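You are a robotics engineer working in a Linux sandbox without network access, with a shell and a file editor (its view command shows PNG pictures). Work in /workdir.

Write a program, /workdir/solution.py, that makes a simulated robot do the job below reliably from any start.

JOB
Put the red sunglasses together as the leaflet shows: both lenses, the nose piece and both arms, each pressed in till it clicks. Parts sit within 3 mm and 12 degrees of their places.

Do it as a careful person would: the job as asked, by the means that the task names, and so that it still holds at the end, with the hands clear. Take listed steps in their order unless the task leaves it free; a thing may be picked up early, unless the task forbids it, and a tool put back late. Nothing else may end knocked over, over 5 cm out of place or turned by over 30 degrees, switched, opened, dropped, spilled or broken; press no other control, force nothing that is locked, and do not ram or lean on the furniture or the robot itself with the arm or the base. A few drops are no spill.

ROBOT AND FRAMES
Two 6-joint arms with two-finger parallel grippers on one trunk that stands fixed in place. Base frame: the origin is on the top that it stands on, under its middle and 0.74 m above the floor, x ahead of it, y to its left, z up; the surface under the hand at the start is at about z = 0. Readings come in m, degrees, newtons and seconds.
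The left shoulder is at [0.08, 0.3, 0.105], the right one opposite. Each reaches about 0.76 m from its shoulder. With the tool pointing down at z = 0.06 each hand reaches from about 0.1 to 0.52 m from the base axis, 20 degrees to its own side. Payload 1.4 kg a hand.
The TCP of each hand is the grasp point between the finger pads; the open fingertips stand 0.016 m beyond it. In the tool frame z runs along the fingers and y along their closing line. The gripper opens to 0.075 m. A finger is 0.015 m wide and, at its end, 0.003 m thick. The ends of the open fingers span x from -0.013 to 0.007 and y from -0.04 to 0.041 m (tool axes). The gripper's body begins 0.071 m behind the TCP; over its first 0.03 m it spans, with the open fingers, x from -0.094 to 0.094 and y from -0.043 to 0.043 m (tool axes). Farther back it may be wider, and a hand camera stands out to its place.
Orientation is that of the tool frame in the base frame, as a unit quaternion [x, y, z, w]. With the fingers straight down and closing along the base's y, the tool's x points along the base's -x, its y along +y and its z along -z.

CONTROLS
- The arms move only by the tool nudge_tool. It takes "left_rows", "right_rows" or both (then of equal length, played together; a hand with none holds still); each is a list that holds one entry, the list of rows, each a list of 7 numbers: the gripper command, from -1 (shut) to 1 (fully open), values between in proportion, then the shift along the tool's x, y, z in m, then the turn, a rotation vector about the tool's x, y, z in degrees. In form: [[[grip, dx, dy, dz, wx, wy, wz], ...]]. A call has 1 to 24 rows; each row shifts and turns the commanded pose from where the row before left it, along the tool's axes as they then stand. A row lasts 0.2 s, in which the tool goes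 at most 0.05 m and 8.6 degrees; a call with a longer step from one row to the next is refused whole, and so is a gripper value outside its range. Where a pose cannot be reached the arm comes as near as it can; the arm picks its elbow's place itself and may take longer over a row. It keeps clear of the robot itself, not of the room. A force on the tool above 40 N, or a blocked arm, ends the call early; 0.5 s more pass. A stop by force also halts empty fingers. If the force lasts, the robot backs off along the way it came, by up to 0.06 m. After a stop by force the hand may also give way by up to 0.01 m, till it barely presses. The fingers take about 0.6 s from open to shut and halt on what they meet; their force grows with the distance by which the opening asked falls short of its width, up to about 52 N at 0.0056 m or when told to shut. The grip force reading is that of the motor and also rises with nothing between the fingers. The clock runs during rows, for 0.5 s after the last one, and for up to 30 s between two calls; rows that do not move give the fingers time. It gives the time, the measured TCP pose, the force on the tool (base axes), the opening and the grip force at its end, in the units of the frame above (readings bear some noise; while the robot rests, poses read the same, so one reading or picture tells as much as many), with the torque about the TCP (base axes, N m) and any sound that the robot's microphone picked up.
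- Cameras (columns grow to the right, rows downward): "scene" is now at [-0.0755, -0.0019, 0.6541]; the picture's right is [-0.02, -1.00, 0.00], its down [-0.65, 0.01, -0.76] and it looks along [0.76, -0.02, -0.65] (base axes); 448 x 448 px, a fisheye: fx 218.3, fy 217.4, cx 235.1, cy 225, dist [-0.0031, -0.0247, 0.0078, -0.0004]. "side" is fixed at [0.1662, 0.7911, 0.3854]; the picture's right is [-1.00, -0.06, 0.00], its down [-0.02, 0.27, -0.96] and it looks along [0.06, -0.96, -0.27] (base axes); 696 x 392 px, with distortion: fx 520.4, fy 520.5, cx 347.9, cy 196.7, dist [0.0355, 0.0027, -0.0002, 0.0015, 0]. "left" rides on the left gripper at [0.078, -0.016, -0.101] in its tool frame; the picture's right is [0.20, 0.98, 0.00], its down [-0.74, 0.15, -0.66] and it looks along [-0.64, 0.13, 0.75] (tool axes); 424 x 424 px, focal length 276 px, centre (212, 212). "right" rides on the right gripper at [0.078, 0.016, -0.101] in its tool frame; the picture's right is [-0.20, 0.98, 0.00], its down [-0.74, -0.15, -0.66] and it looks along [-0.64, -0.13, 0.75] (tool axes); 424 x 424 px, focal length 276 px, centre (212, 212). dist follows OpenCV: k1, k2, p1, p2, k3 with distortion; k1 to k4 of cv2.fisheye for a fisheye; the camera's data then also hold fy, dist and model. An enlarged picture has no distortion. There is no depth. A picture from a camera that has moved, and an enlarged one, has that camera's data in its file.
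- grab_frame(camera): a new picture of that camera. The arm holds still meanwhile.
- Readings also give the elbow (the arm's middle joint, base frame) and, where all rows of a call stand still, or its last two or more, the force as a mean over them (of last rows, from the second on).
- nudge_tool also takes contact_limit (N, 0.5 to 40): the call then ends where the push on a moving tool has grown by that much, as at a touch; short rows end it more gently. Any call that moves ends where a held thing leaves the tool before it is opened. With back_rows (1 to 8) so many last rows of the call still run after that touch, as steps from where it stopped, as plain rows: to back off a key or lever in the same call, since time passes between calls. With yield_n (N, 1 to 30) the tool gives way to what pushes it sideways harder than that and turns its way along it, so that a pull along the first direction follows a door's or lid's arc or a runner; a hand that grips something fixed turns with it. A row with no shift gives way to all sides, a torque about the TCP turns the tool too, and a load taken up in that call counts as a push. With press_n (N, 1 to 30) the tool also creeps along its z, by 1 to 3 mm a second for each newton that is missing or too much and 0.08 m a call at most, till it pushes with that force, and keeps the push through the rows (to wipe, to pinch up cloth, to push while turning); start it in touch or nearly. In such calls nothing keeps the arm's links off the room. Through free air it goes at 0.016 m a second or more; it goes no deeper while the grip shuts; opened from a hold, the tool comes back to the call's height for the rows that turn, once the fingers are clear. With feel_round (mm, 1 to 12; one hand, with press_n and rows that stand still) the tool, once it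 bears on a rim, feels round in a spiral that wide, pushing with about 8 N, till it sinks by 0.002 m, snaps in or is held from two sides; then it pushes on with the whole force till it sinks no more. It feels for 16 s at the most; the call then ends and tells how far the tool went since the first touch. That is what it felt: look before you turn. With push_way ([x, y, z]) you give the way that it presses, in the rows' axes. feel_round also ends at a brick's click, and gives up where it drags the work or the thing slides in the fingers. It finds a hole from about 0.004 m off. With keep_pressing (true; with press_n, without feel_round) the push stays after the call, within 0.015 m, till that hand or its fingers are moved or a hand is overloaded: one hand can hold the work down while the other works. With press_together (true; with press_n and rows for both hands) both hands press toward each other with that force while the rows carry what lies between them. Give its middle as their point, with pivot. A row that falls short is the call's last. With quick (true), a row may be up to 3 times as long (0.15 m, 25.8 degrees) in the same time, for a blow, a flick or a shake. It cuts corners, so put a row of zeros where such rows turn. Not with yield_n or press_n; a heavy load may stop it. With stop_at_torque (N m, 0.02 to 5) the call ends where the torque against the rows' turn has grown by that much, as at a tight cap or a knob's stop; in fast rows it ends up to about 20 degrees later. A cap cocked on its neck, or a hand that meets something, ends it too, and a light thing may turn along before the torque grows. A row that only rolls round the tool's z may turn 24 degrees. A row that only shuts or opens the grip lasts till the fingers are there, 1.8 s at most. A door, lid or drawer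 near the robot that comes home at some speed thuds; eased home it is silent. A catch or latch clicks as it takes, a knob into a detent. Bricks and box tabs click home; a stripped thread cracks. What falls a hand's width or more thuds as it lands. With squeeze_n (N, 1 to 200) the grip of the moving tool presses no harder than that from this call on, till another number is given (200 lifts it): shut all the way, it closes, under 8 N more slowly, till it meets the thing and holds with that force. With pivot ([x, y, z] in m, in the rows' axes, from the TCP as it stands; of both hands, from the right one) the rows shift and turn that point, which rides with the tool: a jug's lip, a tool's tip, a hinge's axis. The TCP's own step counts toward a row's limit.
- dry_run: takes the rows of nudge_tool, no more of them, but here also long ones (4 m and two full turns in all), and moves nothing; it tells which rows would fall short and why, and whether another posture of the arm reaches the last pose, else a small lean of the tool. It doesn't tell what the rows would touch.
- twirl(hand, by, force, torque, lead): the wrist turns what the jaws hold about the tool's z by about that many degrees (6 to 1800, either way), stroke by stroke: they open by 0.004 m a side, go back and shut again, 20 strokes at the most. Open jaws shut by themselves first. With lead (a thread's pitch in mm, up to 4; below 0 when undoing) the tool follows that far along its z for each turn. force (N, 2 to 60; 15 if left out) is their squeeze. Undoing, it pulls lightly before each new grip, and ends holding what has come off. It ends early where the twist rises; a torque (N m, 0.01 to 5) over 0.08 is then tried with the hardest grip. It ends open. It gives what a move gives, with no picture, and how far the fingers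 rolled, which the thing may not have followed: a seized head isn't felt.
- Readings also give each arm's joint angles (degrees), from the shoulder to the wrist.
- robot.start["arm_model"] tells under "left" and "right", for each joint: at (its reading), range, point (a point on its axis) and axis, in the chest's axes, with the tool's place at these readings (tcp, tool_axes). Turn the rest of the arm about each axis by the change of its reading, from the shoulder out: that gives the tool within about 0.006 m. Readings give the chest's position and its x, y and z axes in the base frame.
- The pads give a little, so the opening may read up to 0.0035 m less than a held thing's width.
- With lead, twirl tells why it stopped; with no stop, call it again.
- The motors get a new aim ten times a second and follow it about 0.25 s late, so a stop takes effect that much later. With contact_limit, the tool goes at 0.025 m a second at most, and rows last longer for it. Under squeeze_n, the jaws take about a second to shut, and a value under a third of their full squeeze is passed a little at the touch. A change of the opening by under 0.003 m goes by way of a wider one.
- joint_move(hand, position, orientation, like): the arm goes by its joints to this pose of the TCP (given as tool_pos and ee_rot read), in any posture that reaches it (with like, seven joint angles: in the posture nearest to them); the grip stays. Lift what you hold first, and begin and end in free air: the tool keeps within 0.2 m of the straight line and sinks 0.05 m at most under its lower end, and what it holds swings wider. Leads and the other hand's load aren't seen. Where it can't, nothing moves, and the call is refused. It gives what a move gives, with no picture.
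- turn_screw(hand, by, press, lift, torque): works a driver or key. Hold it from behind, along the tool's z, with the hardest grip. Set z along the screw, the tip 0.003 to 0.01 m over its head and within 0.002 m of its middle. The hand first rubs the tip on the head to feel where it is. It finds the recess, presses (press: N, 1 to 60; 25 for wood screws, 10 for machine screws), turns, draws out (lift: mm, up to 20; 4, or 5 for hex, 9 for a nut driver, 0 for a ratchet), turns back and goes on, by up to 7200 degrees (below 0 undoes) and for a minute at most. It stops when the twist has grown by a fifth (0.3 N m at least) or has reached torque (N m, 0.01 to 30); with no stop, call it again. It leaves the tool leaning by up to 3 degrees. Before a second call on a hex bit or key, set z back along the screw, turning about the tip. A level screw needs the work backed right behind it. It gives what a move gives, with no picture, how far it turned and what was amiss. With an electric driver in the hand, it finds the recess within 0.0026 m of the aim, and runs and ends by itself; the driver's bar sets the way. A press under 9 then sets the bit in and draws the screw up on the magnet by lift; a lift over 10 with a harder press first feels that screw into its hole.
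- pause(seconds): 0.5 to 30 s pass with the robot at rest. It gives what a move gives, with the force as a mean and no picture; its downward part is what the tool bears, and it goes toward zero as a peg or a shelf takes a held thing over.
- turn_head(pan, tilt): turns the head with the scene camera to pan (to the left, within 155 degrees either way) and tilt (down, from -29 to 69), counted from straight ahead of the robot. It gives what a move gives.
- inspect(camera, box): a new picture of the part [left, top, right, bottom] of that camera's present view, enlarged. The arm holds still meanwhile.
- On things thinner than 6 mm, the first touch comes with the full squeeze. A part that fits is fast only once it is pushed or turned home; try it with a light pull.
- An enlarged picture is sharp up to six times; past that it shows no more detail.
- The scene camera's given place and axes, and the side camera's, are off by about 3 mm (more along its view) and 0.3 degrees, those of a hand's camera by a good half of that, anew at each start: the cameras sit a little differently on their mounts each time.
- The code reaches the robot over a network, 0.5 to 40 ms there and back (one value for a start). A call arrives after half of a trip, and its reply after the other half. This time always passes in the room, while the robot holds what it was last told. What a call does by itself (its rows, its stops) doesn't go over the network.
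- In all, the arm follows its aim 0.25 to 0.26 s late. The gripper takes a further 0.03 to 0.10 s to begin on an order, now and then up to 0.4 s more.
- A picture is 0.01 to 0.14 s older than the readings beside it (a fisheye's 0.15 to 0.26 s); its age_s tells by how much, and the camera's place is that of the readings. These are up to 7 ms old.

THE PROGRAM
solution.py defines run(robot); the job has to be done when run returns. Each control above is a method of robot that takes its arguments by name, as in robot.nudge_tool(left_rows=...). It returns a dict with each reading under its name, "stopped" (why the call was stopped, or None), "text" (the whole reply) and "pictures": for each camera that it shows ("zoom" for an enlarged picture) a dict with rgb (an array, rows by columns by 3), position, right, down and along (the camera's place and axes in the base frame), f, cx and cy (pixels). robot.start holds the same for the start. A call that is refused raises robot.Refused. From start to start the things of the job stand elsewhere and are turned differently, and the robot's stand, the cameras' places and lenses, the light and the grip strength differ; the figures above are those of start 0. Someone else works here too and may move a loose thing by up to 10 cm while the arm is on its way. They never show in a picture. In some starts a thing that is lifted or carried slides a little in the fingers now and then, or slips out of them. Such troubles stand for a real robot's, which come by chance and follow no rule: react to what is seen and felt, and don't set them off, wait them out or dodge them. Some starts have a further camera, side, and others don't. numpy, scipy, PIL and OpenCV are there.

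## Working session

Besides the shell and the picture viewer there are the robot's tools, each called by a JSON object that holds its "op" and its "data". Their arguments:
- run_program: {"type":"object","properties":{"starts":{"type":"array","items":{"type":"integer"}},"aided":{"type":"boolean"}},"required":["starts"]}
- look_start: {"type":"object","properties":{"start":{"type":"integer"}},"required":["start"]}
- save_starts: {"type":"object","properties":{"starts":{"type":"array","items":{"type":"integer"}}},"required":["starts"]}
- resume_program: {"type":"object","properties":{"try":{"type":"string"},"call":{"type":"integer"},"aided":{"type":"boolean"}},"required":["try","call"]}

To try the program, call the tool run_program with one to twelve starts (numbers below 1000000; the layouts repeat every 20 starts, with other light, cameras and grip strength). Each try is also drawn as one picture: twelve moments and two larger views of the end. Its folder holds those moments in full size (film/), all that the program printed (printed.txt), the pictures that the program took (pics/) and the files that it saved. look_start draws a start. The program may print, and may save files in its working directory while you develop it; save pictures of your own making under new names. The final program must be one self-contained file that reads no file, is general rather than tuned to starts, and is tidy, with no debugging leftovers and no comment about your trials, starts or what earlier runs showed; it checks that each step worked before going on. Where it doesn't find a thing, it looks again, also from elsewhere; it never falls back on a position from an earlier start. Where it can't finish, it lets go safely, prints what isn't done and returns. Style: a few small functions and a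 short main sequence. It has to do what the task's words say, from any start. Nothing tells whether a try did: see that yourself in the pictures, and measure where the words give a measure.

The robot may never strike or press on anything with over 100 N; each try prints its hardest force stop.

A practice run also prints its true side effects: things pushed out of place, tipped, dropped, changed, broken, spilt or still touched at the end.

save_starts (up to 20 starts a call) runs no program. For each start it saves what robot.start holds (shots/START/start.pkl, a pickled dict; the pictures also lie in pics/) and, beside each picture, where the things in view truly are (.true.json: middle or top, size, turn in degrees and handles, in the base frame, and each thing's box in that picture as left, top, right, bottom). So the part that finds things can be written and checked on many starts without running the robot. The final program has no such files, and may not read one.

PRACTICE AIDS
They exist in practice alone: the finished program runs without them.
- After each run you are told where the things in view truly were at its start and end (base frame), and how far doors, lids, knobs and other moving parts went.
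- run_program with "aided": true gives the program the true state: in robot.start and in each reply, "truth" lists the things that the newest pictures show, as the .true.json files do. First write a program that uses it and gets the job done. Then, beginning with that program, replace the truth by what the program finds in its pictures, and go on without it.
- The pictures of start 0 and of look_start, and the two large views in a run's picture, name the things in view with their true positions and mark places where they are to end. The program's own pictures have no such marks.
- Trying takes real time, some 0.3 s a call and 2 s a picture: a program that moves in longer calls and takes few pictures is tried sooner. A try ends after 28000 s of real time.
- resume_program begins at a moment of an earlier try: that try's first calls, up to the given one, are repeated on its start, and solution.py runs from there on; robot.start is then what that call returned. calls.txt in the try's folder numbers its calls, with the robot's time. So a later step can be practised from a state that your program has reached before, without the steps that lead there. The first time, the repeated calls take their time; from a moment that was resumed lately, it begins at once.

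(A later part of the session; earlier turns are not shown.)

{"op": "run_program", "data": {"starts": [20,21,29,30,31,36,38,22]}}

```text
start 20: the program ran to its end; ended at 300 s after 265 calls; force stops 0; side effects: none; picture: runs/026_start20/film.png
truly, at the start (base frame, m): dark lens middle [0.194, 0.07, 0.024], turned -90.0 degrees; sunglasses arm middle [0.297, 0.062, 0.08], turned -90.0 degrees; dark lens middle [0.194, -0.23, 0.024], turned -90.0 degrees; sunglasses arm middle [0.297, -0.218, 0.08], turned -90.0 degrees; nose piece middle [0.322, -0.156, 0.015], turned -29.0 degrees; green work board middle [0.284, -0.08, 0.019], turned -90.0 degrees; sunglasses frame middle [0.224, -0.08, 0.016], turned -90.0 degrees; leaflet middle [0.58, -0.054, 0.133], turned -90.0 degrees; folded grey t-shirt middle [0.1, 0.598, 0.029], turned -89.0 degrees; folded grey t-shirt middle [0.107, 0.601, 0.009], turned -91.0 degrees
truly, at the end (base frame, m): dark lens middle [0.222, -0.045, 0.012], turned -90.0 degrees; sunglasses arm middle [0.223, -0.011, 0.081], turned -89.0 degrees; dark lens middle [0.223, -0.114, 0.012], turned -90.0 degrees; sunglasses arm middle [0.224, -0.148, 0.081], turned -90.0 degrees; nose piece middle [0.223, -0.079, 0.021], turned -91.0 degrees; green work board middle [0.284, -0.08, 0.019], turned -90.0 degrees; sunglasses frame middle [0.223, -0.079, 0.016], turned -89.0 degrees; leaflet middle [0.58, -0.054, 0.133], turned -90.0 degrees; folded grey t-shirt middle [0.1, 0.598, 0.029], turned -89.0 degrees; folded grey t-shirt middle [0.107, 0.601, 0.009], turned -91.0 degrees
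Setback: the lens slipped out.
All five parts have clicked in.
calls 265 t 300.4 cpu 26

start 21: the program ran to its end; ended at 362 s after 312 calls; force stops 0; side effects: none; picture: runs/026_start21/film.png
truly, at the start (base frame, m): dark lens middle [0.244, 0.12, 0.024], turned -90.0 degrees; sunglasses arm middle [0.347, 0.112, 0.08], turned -90.0 degrees; dark lens middle [0.244, -0.18, 0.024], turned -90.0 degrees; sunglasses arm middle [0.347, -0.168, 0.08], turned -90.0 degrees; nose piece middle [0.334, 0.031, 0.015], turned 95.0 degrees; green work board middle [0.334, -0.03, 0.019], turned -90.0 degrees; leaflet middle [0.618, -0.068, 0.133], turned -90.0 degrees; sunglasses frame middle [0.274, -0.03, 0.016], turned -90.0 degrees; folded grey t-shirt middle [0.15, 0.648, 0.029], turned -89.0 degrees
truly, at the end (base frame, m): dark lens middle [0.273, 0.004, 0.012], turned -90.0 degrees; sunglasses arm middle [0.274, 0.038, 0.081], turned -90.0 degrees; dark lens middle [0.273, -0.065, 0.012], turned 90.0 degrees; sunglasses arm middle [0.274, -0.099, 0.081], turned -89.0 degrees; nose piece middle [0.274, -0.03, 0.021], turned -91.0 degrees; green work board middle [0.334, -0.03, 0.019], turned -90.0 degrees; leaflet middle [0.618, -0.068, 0.133], turned -90.0 degrees; sunglasses frame middle [0.273, -0.03, 0.016], turned -90.0 degrees; folded grey t-shirt middle [0.15, 0.648, 0.029], turned -89.0 degrees
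Setback: the nose piece is not to be seen in the hand.
All five parts have clicked in.
calls 312 t 362.0 cpu 33

start 29: the program ran to its end; ended at 312 s after 260 calls; force stops 0; side effects: none; picture: runs/026_start29/film.png
truly, at the start (base frame, m): dark lens middle [0.194, 0.17, 0.024], turned -90.0 degrees; sunglasses arm middle [0.297, 0.162, 0.08], turned -90.0 degrees; dark lens middle [0.194, -0.13, 0.024], turned -90.0 degrees; sunglasses arm middle [0.297, -0.118, 0.08], turned -90.0 degrees; nose piece middle [0.346, 0.186, 0.015], turned -154.0 degrees; leaflet middle [0.58, -0.068, 0.133], turned -89.0 degrees; green work board middle [0.284, 0.02, 0.019], turned -90.0 degrees; sunglasses frame middle [0.224, 0.02, 0.016], turned -90.0 degrees
truly, at the end (base frame, m): dark lens middle [0.222, 0.053, 0.012], turned -90.0 degrees; sunglasses arm middle [0.223, 0.088, 0.081], turned -90.0 degrees; dark lens middle [0.222, -0.016, 0.012], turned -90.0 degrees; sunglasses arm middle [0.223, -0.05, 0.081], turned -90.0 degrees; nose piece middle [0.223, 0.019, 0.021], turned -92.0 degrees; leaflet middle [0.58, -0.068, 0.133], turned -89.0 degrees; green work board middle [0.284, 0.02, 0.019], turned -90.0 degrees; sunglasses frame middle [0.222, 0.019, 0.016], turned -90.0 degrees
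All five parts have clicked in.
calls 260 t 312.3 cpu 29

start 30: the program ran to its end; ended at 352 s after 302 calls; force stops 0; side effects: none; picture: runs/026_start30/film.png
truly, at the start (base frame, m): dark lens middle [0.244, 0.17, 0.024], turned -90.0 degrees; sunglasses arm middle [0.347, 0.162, 0.08], turned -90.0 degrees; dark lens middle [0.244, -0.13, 0.024], turned -90.0 degrees; sunglasses arm middle [0.347, -0.118, 0.08], turned -90.0 degrees; nose piece middle [0.296, -0.153, 0.015], turned 92.0 degrees; green work board middle [0.334, 0.02, 0.019], turned -90.0 degrees; sunglasses frame middle [0.274, 0.02, 0.016], turned -90.0 degrees; leaflet middle [0.627, 0.05, 0.133], turned -91.0 degrees
truly, at the end (base frame, m): dark lens middle [0.273, 0.054, 0.012], turned -89.0 degrees; sunglasses arm middle [0.274, 0.088, 0.081], turned -90.0 degrees; dark lens middle [0.273, -0.015, 0.012], turned -90.0 degrees; sunglasses arm middle [0.273, -0.049, 0.081], turned -90.0 degrees; nose piece middle [0.274, 0.02, 0.021], turned -93.0 degrees; green work board middle [0.334, 0.02, 0.019], turned -90.0 degrees; sunglasses frame middle [0.273, 0.02, 0.016], turned -91.0 degrees; leaflet middle [0.627, 0.05, 0.133], turned -91.0 degrees
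Setback: the nose piece is not to be seen in the hand.
All five parts have clicked in.
calls 302 t 352.2 cpu 27

start 31: the program ran to its end; ended at 321 s after 259 calls; force stops 0; side effects: none; picture: runs/026_start31/film.png
truly, at the start (base frame, m): dark lens middle [0.244, 0.12, 0.024], turned -90.0 degrees; sunglasses arm middle [0.347, 0.112, 0.08], turned -90.0 degrees; dark lens middle [0.244, -0.18, 0.024], turned -90.0 degrees; sunglasses arm middle [0.347, -0.168, 0.08], turned -90.0 degrees; nose piece middle [0.156, -0.057, 0.01], turned 167.0 degrees; green work board middle [0.334, -0.03, 0.019], turned -90.0 degrees; sunglasses frame middle [0.274, -0.03, 0.016], turned -90.0 degrees; leaflet middle [0.617, 0.028, 0.133], turned -90.0 degrees; folded grey t-shirt middle [0.15, 0.648, 0.029], turned -89.0 degrees
truly, at the end (base frame, m): dark lens middle [0.274, 0.004, 0.012], turned -89.0 degrees; sunglasses arm middle [0.274, 0.038, 0.081], turned -89.0 degrees; dark lens middle [0.274, -0.065, 0.012], turned -90.0 degrees; sunglasses arm middle [0.275, -0.099, 0.081], turned -90.0 degrees; nose piece middle [0.275, -0.03, 0.021], turned -92.0 degrees; green work board middle [0.334, -0.03, 0.019], turned -90.0 degrees; sunglasses frame middle [0.274, -0.03, 0.016], turned -90.0 degrees; leaflet middle [0.617, 0.028, 0.133], turned -90.0 degrees; folded grey t-shirt middle [0.15, 0.648, 0.029], turned -89.0 degrees
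All five parts have clicked in.
calls 259 t 320.7 cpu 34

start 36: the program ran to its end; ended at 310 s after 268 calls; force stops 0; side effects: none; picture: runs/026_start36/film.png
truly, at the start (base frame, m): dark lens middle [0.194, 0.12, 0.024], turned -90.0 degrees; sunglasses arm middle [0.297, 0.112, 0.08], turned -90.0 degrees; dark lens middle [0.194, -0.18, 0.024], turned -90.0 degrees; sunglasses arm middle [0.297, -0.168, 0.08], turned -90.0 degrees; nose piece middle [0.294, 0.145, 0.015], turned 5.0 degrees; leaflet middle [0.565, 0.075, 0.133], turned -89.0 degrees; green work board middle [0.284, -0.03, 0.019], turned -90.0 degrees; sunglasses frame middle [0.224, -0.03, 0.016], turned -90.0 degrees
truly, at the end (base frame, m): dark lens middle [0.223, 0.005, 0.012], turned -89.0 degrees; sunglasses arm middle [0.223, 0.039, 0.081], turned -90.0 degrees; dark lens middle [0.223, -0.064, 0.012], turned -91.0 degrees; sunglasses arm middle [0.223, -0.098, 0.081], turned -91.0 degrees; nose piece middle [0.224, -0.03, 0.021], turned -90.0 degrees; leaflet middle [0.565, 0.075, 0.133], turned -89.0 degrees; green work board middle [0.284, -0.03, 0.019], turned -90.0 degrees; sunglasses frame middle [0.223, -0.03, 0.016], turned -90.0 degrees
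Setback: the nose piece is not where it was.
All five parts have clicked in.
calls 268 t 309.6 cpu 27

start 38: the program ran to its end; ended at 301 s after 263 calls; force stops 0; side effects: none; picture: runs/026_start38/film.png
truly, at the start (base frame, m): dark lens middle [0.244, 0.12, 0.024], turned -90.0 degrees; sunglasses arm middle [0.347, 0.112, 0.08], turned -90.0 degrees; dark lens middle [0.244, -0.18, 0.024], turned -90.0 degrees; sunglasses arm middle [0.347, -0.168, 0.08], turned -90.0 degrees; nose piece middle [0.091, 0.078, 0.007], turned 115.0 degrees; green work board middle [0.334, -0.03, 0.019], turned -90.0 degrees; sunglasses frame middle [0.274, -0.03, 0.016], turned -90.0 degrees; leaflet middle [0.633, -0.044, 0.133], turned -92.0 degrees; folded grey t-shirt middle [0.15, 0.648, 0.029], turned -89.0 degrees
truly, at the end (base frame, m): dark lens middle [0.272, 0.005, 0.012], turned -90.0 degrees; sunglasses arm middle [0.273, 0.039, 0.081], turned -90.0 degrees; dark lens middle [0.273, -0.064, 0.012], turned -90.0 degrees; sunglasses arm middle [0.274, -0.098, 0.081], turned -89.0 degrees; nose piece middle [0.274, -0.03, 0.021], turned -86.0 degrees; green work board middle [0.334, -0.03, 0.019], turned -90.0 degrees; sunglasses frame middle [0.273, -0.03, 0.016], turned -90.0 degrees; leaflet middle [0.633, -0.044, 0.133], turned -92.0 degrees; folded grey t-shirt middle [0.15, 0.648, 0.029], turned -89.0 degrees
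All five parts have clicked in.
calls 263 t 301.0 cpu 23

start 22: the program ran to its end; ended at 338 s after 315 calls; force stops 0; side effects: none; picture: runs/026_start22/film.png
truly, at the start (base frame, m): dark lens middle [0.194, 0.07, 0.024], turned -90.0 degrees; sunglasses arm middle [0.297, 0.062, 0.08], turned -90.0 degrees; dark lens middle [0.194, -0.23, 0.024], turned -90.0 degrees; sunglasses arm middle [0.297, -0.218, 0.08], turned -90.0 degrees; nose piece middle [0.305, -0.306, 0.015], turned -146.0 degrees; green work board middle [0.284, -0.08, 0.019], turned -90.0 degrees; leaflet middle [0.57, -0.064, 0.133], turned -92.0 degrees; sunglasses frame middle [0.224, -0.08, 0.016], turned -90.0 degrees; folded grey t-shirt middle [0.1, 0.598, 0.029], turned -89.0 degrees; folded grey t-shirt middle [0.107, 0.601, 0.009], turned -91.0 degrees
truly, at the end (base frame, m): dark lens middle [0.223, -0.045, 0.012], turned -89.0 degrees; sunglasses arm middle [0.224, -0.011, 0.081], turned -90.0 degrees; dark lens middle [0.223, -0.114, 0.012], turned -90.0 degrees; sunglasses arm middle [0.224, -0.149, 0.081], turned -89.0 degrees; nose piece middle [0.224, -0.08, 0.021], turned -89.0 degrees; green work board middle [0.284, -0.08, 0.019], turned -90.0 degrees; leaflet middle [0.57, -0.064, 0.133], turned -92.0 degrees; sunglasses frame middle [0.223, -0.08, 0.016], turned -90.0 degrees; folded grey t-shirt middle [0.1, 0.598, 0.029], turned -89.0 degrees
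All five parts have clicked in.
calls 315 t 337.5 cpu 26
```

```bash
cd /workdir && wc -l src/*.py core.py && cat tools/build.sh && cat solution.py && cat dev.py
```

```text
    76 src/a_head.py
    74 src/b_shapes.py
   207 src/c_sight.py
    28 src/d_kin.py
   218 src/e_hand.py
    57 src/f_route.py
    89 src/g_things.py
    72 src/h_survey.py
   114 src/i_bench.py
    86 src/j_plan.py
   301 src/k_work.py
  1322 core.py
  2644 total
cd /workdir; cat src/[a-z]_*.py > core.py
import sys; sys.path.insert(0,'/workdir')
from dev import quiet as run
"""Development wrapper: runs core with tracing."""
import sys,time,traceback
sys.path.insert(0,'/workdir')
import core
from dbg import *
S=dict(n=0,robot=None,calls=0,t=0)
_fit=core.fit
def fit(shape,tint,guess,views,doubt,*a,**k):
    m,q=_fit(shape,tint,guess,views,doubt,*a,**k); who=sys._getframe(1)
    name=who.f_code.co_name
    if name=='recognise' and who.f_locals.get('close'): S['close']=views
    if name.startswith(('sight','check')):
        S['n']+=1; h=who.f_locals.get('hand'); tag=f"{S['n']:03d}_{name[6:]}"
        if name!='sight_frame' or q<.75 or doubt[0]>4: print(f"   {tag} {h.name[0]} q{q:.2f}",off(guess,m))
        if name!='sight_frame' or q<.75 or doubt[0]>4:
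            ims=[]
            for v in views:
                im=overlay(v,[(shape,m)],1); im[v.hidden]=im[v.hidden]*.75+[0,0,50]; ims.append(im)
            cv2.imwrite(tag+'.jpg',np.hstack(ims)[...,::-1])
    return m,q
core.fit=fit
_rec=core.recognise
def recognise(view,kind,spot,level,close):
    m,q=_rec(view,kind,spot,level,close)
    if close:
        S['n']+=1; tag=f"{S['n']:03d}_close"; print(f"   {tag} {kind.name} q{q:.2f} {fmt(m)}"); cv2.imwrite(tag+'.jpg',overlay(view,[(kind.shape,m)],1)[...,::-1])
    return m,q
core.recognise=recognise
def trace(name,after=None):
    f=getattr(core,name)
    def g(*a,**k):
        h=next((x for x in a if isinstance(x,Hand)),None)
        if not after: print(f"[{S['calls']} t{S['t']:.0f}] {name}",h.name if h else '',*[x.name for x in a if isinstance(x,Seat)])
        r=f(*a,**k)
        if after: print(f"[{S['calls']} t{S['t']:.0f}] {name}",after(r,h,a))
        return r
    setattr(core,name,g)
for n in ('fit_part','set_down','back_off','hover'): trace(n)
trace('plan',lambda p,h,a:f"{p.hand.name} grip {GRIPS[a[1].kind].index(p.grip)} skew {p.skew} at {fmt(a[1].pose)} stop {p.stop is not None and fmt(p.stop)}")
trace('look_closely',lambda r,h,a:'; '.join(f"{t.kind.name} {fmt(t.pose)}" for t in a[0].loose if not t.block))
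trace('take',lambda r,h,a:f"w {a[2].hand.width:.1f} held {off(inv(a[2].hand.hold.pose),a[2].hand.load.pose)}")
trace('go_and_watch',lambda r,h,a:f"{h.name} {fmt(h.pose)}")
trace('clicks',lambda r,h,a:f"{a[1]} {r} {h.heard} F {h.reply[h.name+'_ft_force']} {fmt(h.pose)}")
def seen(r,h,a):
    b=a[0]; return f'{r} err '+off(b.frame.pose@b.empty[0].pose,carried(h).pose)+' held '+off(inv(h.hold.pose),h.load.pose)
trace('sight_load',seen)
_survey=Bench.survey
def survey(b):
    S['bench']=b; _survey(b); print(f"[{S['calls']}] survey",'; '.join(f"{t.kind.name} {np.round(t.pose[:3,3]*1000)} {heading(t.pose):.0f}" for t in [b.frame]+b.loose),'hints',[(t.kind.name,np.round(t.middle*1000)) for t in b.hints])
Bench.survey=survey
_correct=Hand.correct; LOG=[]
def correct(h,e,*a,**k):
    _correct(h,e,*a,**k); fr=sys._getframe(1); LOG.append((h.side,h.reading,h.pose,fr.f_code.co_name,fr.f_locals.get('quality'),fr.f_locals.get('reach'),h.mount,getattr(fr.f_locals.get('thing'),'kind',FRAME).name))
Hand.correct=correct
class Spy:
    def __init__(s,r): s.r=r; s.start=r.start; s.Refused=r.Refused
    def __getattr__(s,n):
        f=getattr(s.r,n)
        def g(**k):
            r=f(**k); S['calls']+=1; S['t']=r.get('t',S['t'])
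            extra=[l for l in r['text'].split('\n') if l.startswith('heard') or 'out of reach' in l]
            if r.get('stopped') or extra: print(f"[{S['calls']}] !!",n,r.get('stopped'),extra,r.get('left_ft_force'),r.get('right_ft_force'))
            return r
        return g
def run(robot):
    t=time.process_time()
    try: core.run(Spy(robot))
    except Exception: print(traceback.format_exc()[-900:])
    pickle.dump(LOG,open('sync.pkl','wb'))
    print('calls',S['calls'],'t',S['t'],'cpu',round(time.process_time()-t))
def quiet(robot):
    import contextlib,io
    with open('log.txt','w',buffering=1) as f, contextlib.redirect_stdout(f): run(robot)
    L=open('log.txt').read().split('\n')
    print('\n'.join([l[:110] for l in L if l.startswith(('Setback','Not fit','All five','calls')) or 'Error' in l or 'Trouble:' in l][-7:]))
```

```bash
cd /workdir && cat src/a_head.py src/b_shapes.py src/c_sight.py
```

```text
"""Assemble the sunglasses: both lenses, the nose piece, then both arms.

Poses are 4 x 4 matrices in the base frame, in metres. Parts are located by fitting their outlines to
pictures; a hand's reading is corrected by what its own camera shows.
"""
import itertools
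from collections import namedtuple
from contextlib import suppress

import cv2
import numpy as np
from numpy.linalg import inv, norm
from scipy.ndimage import map_coordinates
from scipy.sparse.csgraph import dijkstra
from scipy.spatial import ConvexHull, KDTree
from scipy.spatial.transform import Rotation

MM = 0.001
UNITS = np.repeat([MM, np.pi / 180], 3)
BOARD_TOP = 8 * MM


class Trouble(Exception):
    """A step did not come out as intended."""


# ---------------------------------------------------------------- poses

def pose(position=(0, 0, 0), rotation=np.eye(3)):
    m = np.eye(4)
    m[:3, :3], m[:3, 3] = rotation, position
    return m


def shift(x=0.0, y=0.0, z=0.0):
    """A translation, given in millimetres."""
    return pose(np.array([x, y, z]) * MM)


def turn(axes, *degrees):
    return pose(rotation=Rotation.from_euler(axes, degrees if degrees[1:] else degrees[0], degrees=True).as_matrix())


def twist(step):
    return pose(step[:3], Rotation.from_rotvec(step[3:]).as_matrix())


def offset(a, b):
    """The shift and rotation vector that lead from pose a to pose b, in the axes of a."""
    m = inv(a) @ b
    return np.r_[m[:3, 3], Rotation.from_matrix(m[:3, :3]).as_rotvec()]


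def apart(a, b):
    """Distance in millimetres and angle in degrees between two poses."""
    step = offset(a, b)
    return norm(step[:3]) / MM, np.degrees(norm(step[3:]))


def between(a, b, mm, degrees):
    """Evenly spaced poses from a (left out) to b."""
    distance, angle = apart(a, b)
    count = int(max(distance / mm, angle / degrees)) + 1
    step = offset(a, b)
    return [a @ twist(step * (i + 1) / count) for i in range(count)]


def place(m, points):
    return points @ m[:3, :3].T + m[:3, 3]


def heading(m):
    return np.degrees(np.arctan2(m[1, 0], m[0, 0]))


DOWN = turn('y', 180)


# ---------------------------------------------------------------- shapes (given in millimetres)

def oval(a, b, power=2, count=24):
    angle = np.arange(count) * 2 * np.pi / count
    c, s = np.cos(angle), np.sin(angle)
    return np.c_[a * c, b * s] / (abs(c) ** power + abs(s) ** power)[:, None] ** (1 / power)


def oblong(x0, x1, y0, y1, radius=0.4):
    angle = np.radians([0, 45, 90])
    corner = np.c_[abs(x1 - x0) / 2 + radius * (np.cos(angle) - 1), abs(y1 - y0) / 2 + radius * (np.sin(angle) - 1)]
    return np.r_[corner, (corner * [-1, 1])[::-1], -corner, (corner * [1, -1])[::-1]] + [(x0 + x1) / 2, (y0 + y1) / 2]


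def solid(sections, at=np.eye(4)):
    """A closed surface through the (outline, height) sections, as a grid of points."""
    grid = np.array([np.c_[outline, np.full(len(outline), z)] for outline, z in sections]) * MM
    caps = np.broadcast_to(grid.mean(1, keepdims=True), grid.shape)
    return place(at, np.r_[caps[:1], grid, caps[-1:]])


def corners(shape):
    return np.concatenate([grid.reshape(-1, 3) for grid in shape])


def moved(shape, m):
    return [place(m, grid) for grid in shape]


def frame_shape():
    """Lying on its front, the brow toward +x; the rims count as filled."""
    rim = [(0.85, 0), (0, 0.85), (0, 5), (0.85, 5.85)]
    socket = [(oblong(-7.5 + d, 7.5 - d, -5.15 + d, 5.15 - d, 1.9), z) for d, z in ((0, 0), (0, 14.5), (0.5, 15))]
    shape = [solid([(oblong(2.65, 13.15, -9, 9), z) for z in (0, 5.85)]),
             solid([(oval(r, r, count=12), z) for r, z in ((2.1, 5), (2.1, 11.5), (1.4, 12.5))], shift(8))]
    for side in (-1, 1):
        shape.append(solid([(oval(24 - d, 30 - d, 3, 48), z) for d, z in rim], shift(y=34.4 * side)))
        shape.append(solid(socket, shift(7.9, 68.3 * side)))
    return shape


def nose_shape():
    """Standing on its hole, the wings toward -x."""
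    head = solid([(oval(r, r), z) for r, z in ((5.35, 0), (6.17, 0.7), (6.17, 13.15), (5.35, 14))])
    wing = [(oblong(-20.1 + d, -d, -1.8 + d, 1.8 - d), z) for d, z in ((0.3, 0.4), (0, 0.8), (0, 12.5), (0.3, 12.9))]
    return [head] + [solid(wing, shift(-1, 4.65 * side) @ turn('z', -6.7 * side)) for side in (-1, 1)]


def finger_shape(width, whole=False):
    """Both fingers in the tool frame, at this opening in millimetres."""
    sections = [(-32.4, 6.5, 0.8, 7.85, -14), (-20.1, 6.2, 0, 5.45, 0), (-8, 7, 0, 2.2, 14.8), (-7, 5.8, 0, 1.9, 16)]
    sections = [(-90, 8, 1, 24, -60), (-65, 8, 1, 22, -45)] * whole + sections
    half = width / 2 + 0.6
    return [solid([(oblong(x0, x1, side * (half + y0), side * (half + y1)), z) for x0, x1, y0, y1, z in sections])
            for side in (-1, 1)]


def lens_shape():
    return [solid([(oval(19.5, 25.5, 3, 48), z) for z in (3.2, 3.6)])]


def temple_shape(foot=0, top=136):
    """An arm standing on its tenon, the tip bent toward -x: the stretch between two heights."""
    sections = np.array([(0, 0, 3.5, 1.4), (0.5, 0, 3.87, 1.8), (10.1, 0, 3.87, 1.8), (10.11, 0, 6.4, 2.5), (10.5, 0, 6.67, 2.83),
                         (46, 0, 5.16, 2.85), (85, 0, 3.9, 2.85), (107, -3.5, 4, 2.85), (136, -17.7, 3.5, 2.85)])
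    heights = np.unique(np.clip(sections[:, 0], foot, top))
    middle, wide, thick = (np.interp(heights, sections[:, 0], column) for column in sections.T[1:])
    return [solid([(oblong(x - a, x + a, -b, b, 0.5), z) for z, x, a, b in zip(heights, middle, wide, thick)])]


def block_shape():
    return [solid([(oblong(-20, 20, -14, 14, 2.5), z) for z in (0, 30)])]


# ---------------------------------------------------------------- fitting shapes to pictures

def warmth(rgb):
    return (rgb[..., 0] - rgb[..., 1]) / (rgb[..., 0] + rgb[..., 1] + 10)


def redness(rgb):
    return np.clip(warmth(rgb), -0.15, 0.4) / 0.35


def woodiness(rgb):
    return np.clip(warmth(rgb), -0.15, 0.1) / 0.2


def brownness(rgb):
    return -np.minimum(abs(warmth(rgb) - 0.06), 0.2) / 0.13


def blueness(rgb):
    return np.clip((rgb[..., 2] + 3) / (rgb[..., :2].max(-1) + 3) - 0.75, -0.05, 0.3) / 0.2


def shade(rgb):
    return np.log(np.percentile(rgb[..., 1], 70) / (rgb[..., 1] + 1))


def greyness(rgb):
    """Bluer than the board and the table, or colourless and in shade."""
    colourless = np.clip((0.11 - abs(warmth(rgb))) / 0.06, 0, 1)
    return np.minimum(blueness(rgb) + colourless * np.clip(2 * shade(rgb) - 1.1, 0, 1), 1.3)


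def red_or_black(rgb):
    return np.maximum(redness(rgb), np.clip(2 * shade(rgb) - 1.7, -1, 1.1))


def darkness(rgb):
    return -rgb[..., 1] / 60


def is_green(rgb, by):
    return rgb[..., 1] > by * rgb[..., ::2].max(-1)


def colour_gain(picture, fallback):
    """Channel gains that undo the colour cast, judged by the green board if enough of it shows."""
    rgb = picture['rgb'][::3, ::3].astype(np.float32)
    board = rgb[is_green(rgb, 1.08)]
    return fallback if board.size < 0.15 * rgb.size else [0.75, 1, 0.73] / np.median(board / board[:, 1:2], axis=0)


def camera_pose(picture):
    axes = Rotation.from_matrix(np.c_[picture['right'], picture['down'], picture['along']])
    return pose(picture['position'], axes.as_matrix())


class View:
    """A picture and the pose that it was taken from."""

    def __init__(self, picture, camera=None, gain=1):
        self.picture, self.gain = picture, gain
        self.rgb = cv2.GaussianBlur((picture['rgb'] * gain).astype(np.float32), (0, 0), 0.8)
        self.camera = camera_pose(picture) if camera is None else camera
        self.f, self.centre = picture['f'], np.array([picture['cx'], picture['cy']]) - 0.5
        self.size = np.array(self.rgb.shape[1::-1])
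        self.hidden = np.zeros(self.rgb.shape[:2], bool)

    def crop(self, point, radius):
        """The part of the view within so many millimetres of a point."""
        half = radius * self.scale(pose(point))
        (u0, v0), (u1, v1) = np.clip(self.pixels(point) + [[-half], [half]], [[0, 0], [8, 8]], self.size - [[8], [0]]).astype(int)
        picture = dict(self.picture, rgb=self.picture['rgb'][v0:v1, u0:u1], cx=self.picture['cx'] - u0, cy=self.picture['cy'] - v0)
        part = View(picture, self.camera, self.gain)
        part.hidden = self.hidden[v0:v1, u0:u1]
        return part

    def pixels(self, points):
        local = (points - self.camera[:3, 3]) @ self.camera[:3, :3]
        flat = local[..., :2] / np.maximum(local[..., 2:], MM)
        if self.picture.get('model') == 'fisheye':
            radius = norm(flat, axis=-1, keepdims=True) + 1e-9
            angle = np.arctan(radius)
            flat = flat / radius * angle * np.polyval([*self.picture['dist'][::-1], 1], angle ** 2)
        return flat * self.f + self.centre

    def on_level(self, pixels, z):
        """The points at height z that an undistorted picture shows at these pixels."""
        rays = np.insert((pixels - self.centre) / self.f, 2, 1, axis=-1) @ self.camera[:3, :3].T
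        return self.camera[:3, 3] + rays * (z - self.camera[2, 3]) / rays[..., 2:]

    def depth(self, points):
        return (points - self.camera[:3, 3]) @ self.camera[:3, 2]

    def scale(self, m):
        """Pixels per millimetre at this pose."""
        return self.f * MM / max(self.depth(m[:3, 3]), 20 * MM)

    def draw(self, shape, m):
        """The shape's mask, and the pairs of model points where its surface turns out of sight."""
        mask, folds = np.zeros(self.hidden.shape, np.uint8), []
        for grid in shape:
            here = self.pixels(place(m, grid))
            beside = np.roll(here, -1, 1)
            a, b = beside[1:] - here[:-1], here[1:] - beside[:-1]
            front = a[..., 0] * b[..., 1] < a[..., 1] * b[..., 0]
            quads = np.stack([here[:-1], beside[:-1], beside[1:], here[1:]], 2)[front]
            for quad in np.round(np.clip(quads, -1e4, 1e4) * 16).astype(np.int32):
                cv2.fillConvexPoly(mask, quad, 1, shift=4)
            for axis, ends in enumerate((np.roll(grid, -1, 1)[:-1], grid[1:])):
                fold = front != np.roll(front, 1, axis)
                folds.append(np.stack([grid[:-1][fold], ends[fold]], 1))
        return mask, np.concatenate(folds)

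    def hide(self, shape, m, margin=0.7):
        """Ignore what this shape covers, with a margin in millimetres."""
        if self.depth(place(m, corners(shape))).min() > 10 * MM:
            size = 2 * int(margin * self.scale(m) + 1.5) + 1
            self.hidden |= cv2.dilate(self.draw(shape, m)[0], np.ones((size, size))) > 0

    def hide_hull(self, points):
        mask, points = np.zeros(self.hidden.shape, np.uint8), points[self.depth(points) > 10 * MM]
        if len(points) > 2:
            self.hidden |= cv2.fillConvexPoly(mask, cv2.convexHull(np.clip(self.pixels(points), -1e4, 1e4).astype(np.int32)), 1) > 0

    def outline(self, shape, m, spacing=2.5):
        """Model points on the visible outline, and its outward normals in the picture."""
        mask, folds = self.draw(shape, m)
        along = np.diff(self.pixels(place(m, folds)), axis=1)[:, 0]
        length = np.minimum(norm(along, axis=1), 2000)
        total = np.cumsum(length)
        marks = np.arange(spacing / 2, length.sum(), spacing)
        k = np.searchsorted(total, marks)
        points = folds[k, 1] + (folds[k, 0] - folds[k, 1]) * ((total[k] - marks) / length[k])[:, None]
        normals = along[k, ::-1] * [1, -1] / norm(along[k], axis=1, keepdims=True)
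        at = self.pixels(place(m, points))
        ahead, behind = (sample(mask, at + d * normals, 0) for d in (1.8, -1.8))
        normals[ahead > 0] *= -1
        keep = (ahead != behind) & (at > 3).all(1) & (at < self.size - 4).all(1) & ~sample(self.hidden, at, 0)
        return points[keep], normals[keep]


def sample(image, pixels, order=1):
    return map_coordinates(image, [pixels[..., 1], pixels[..., 0]], order=order, mode='nearest')


def find_edges(view, colour, at, normals, reach):
    """How far along each normal the colour ends, in pixels, and whether it clearly does."""
    steps = np.arange(-reach - 2, reach + 2.01, 0.5)
    profile = sample(colour, at[:, None] + steps[:, None] * normals[:, None])
    fall, steps = profile[:, :-6] - profile[:, 6:], steps[3:-3]
    peaks = (fall[:, 1:-1] >= fall[:, :-2]) & (fall[:, 1:-1] > fall[:, 2:])
    k = np.argmax(peaks * np.minimum(fall[:, 1:-1], 0.8) * np.exp(-(steps[1:-1] / reach) ** 2), 1)
    rows = np.arange(len(at))
    a, b, c = (fall[rows, k + i] for i in range(3))
    distance = steps[k + 1] + np.clip(0.25 * (a - c) / np.minimum(a - 2 * b + c, -1e-6), -0.5, 0.5)
    return distance, peaks[rows, k] & (b > 0.2) & ~sample(view.hidden, at + distance[:, None] * normals, 0)


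def fit(shape, tint, guess, views, doubt, reaches=(3, 2, 1.2, 0.7, 0.4, 0.4), start=None, axes=None):
    """Refine a pose by the outline. Returns it, and the share of the outline that the pictures bear out.

    doubt: how far the guess may be off (mm, degrees) along and about the axes, by default the base's through its middle."""
    axes = pose(place(guess, corners(shape).mean(0))) if axes is None else axes
    inner, colours = inv(axes) @ guess, [tint(view.rgb) for view in views]
    shape, m = moved(shape, inner), axes if start is None else start @ inv(inner)
    stiffness = 1 / (doubt * UNITS) ** 2
    for reach in reaches:
        matches = []
        for view, colour in zip(views, colours):
            points, normals = view.outline(shape, m)
            at, pixels = view.pixels(place(m, points)), max(2.5, reach * view.scale(m))
            distance, found = find_edges(view, colour, at, normals, pixels)
            matches.append((view, points, normals, at + distance[:, None] * normals, found, pixels))
        for _ in range(3):
            lhs, rhs, agree = np.diag(stiffness), -stiffness * offset(axes, m), []
            for view, points, normals, edges, found, pixels in matches:
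                gaps = [((view.pixels(place(m @ twist(step), points)) - edges) * normals).sum(1)
                        for step in np.eye(7, 6, -1) * 1e-5]
                slope = (np.array(gaps[1:]) - gaps[0]) / 1e-5
                weight = found / (1 + (gaps[0] / (pixels / 4)) ** 2) / pixels ** 2
                lhs, rhs = lhs + slope * weight @ slope.T, rhs - slope * weight @ gaps[0]
                agree.append(found & (abs(gaps[0]) < 0.5 * pixels))
            m = m @ twist(np.linalg.solve(lhs, rhs))
    agree = np.concatenate(agree)
    return m @ inner, agree.sum() / max(len(agree), 40)


def slide(shape, tint, guesses, view, reach):
    """Move each guess across the view, by up to reach millimetres, to where its outline best meets the colour's edges.

    Returns the poses, the most convincing first."""
    scale = view.scale(guesses[0])
    blur, span = max(1.0, 0.6 * scale), int(reach * scale) + 1
    slopes = np.stack(np.gradient(cv2.GaussianBlur(tint(view.rgb), (0, 0), blur))[::-1], -1) * ~view.hidden[..., None] * blur
    slopes = np.pad(slopes / np.hypot(norm(slopes, axis=-1, keepdims=True), 0.15), ((span,), (span,), (0,)))
    steps = np.moveaxis(np.mgrid[-span:span + 1, -span:span + 1][::-1], 0, -1)
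    results = []
    for guess in guesses:
        points, normals = view.outline(shape, guess, 4)
        votes = -0.02 * (len(points) + 1) * (norm(steps, axis=-1) / span) ** 2
        for (u, v), normal in zip(np.round(view.pixels(place(guess, points))).astype(int), normals.astype(np.float32)):
            votes -= slopes[v:v + 2 * span + 1, u:u + 2 * span + 1] @ normal
        step = steps.reshape(-1, 2)[votes.argmax()] / scale * MM
        results.append((votes.max() / (len(points) + 10), pose(view.camera[:3, :2] @ step) @ guess))
    return [m for _, m in sorted(results, key=lambda result: -result[0])]
```

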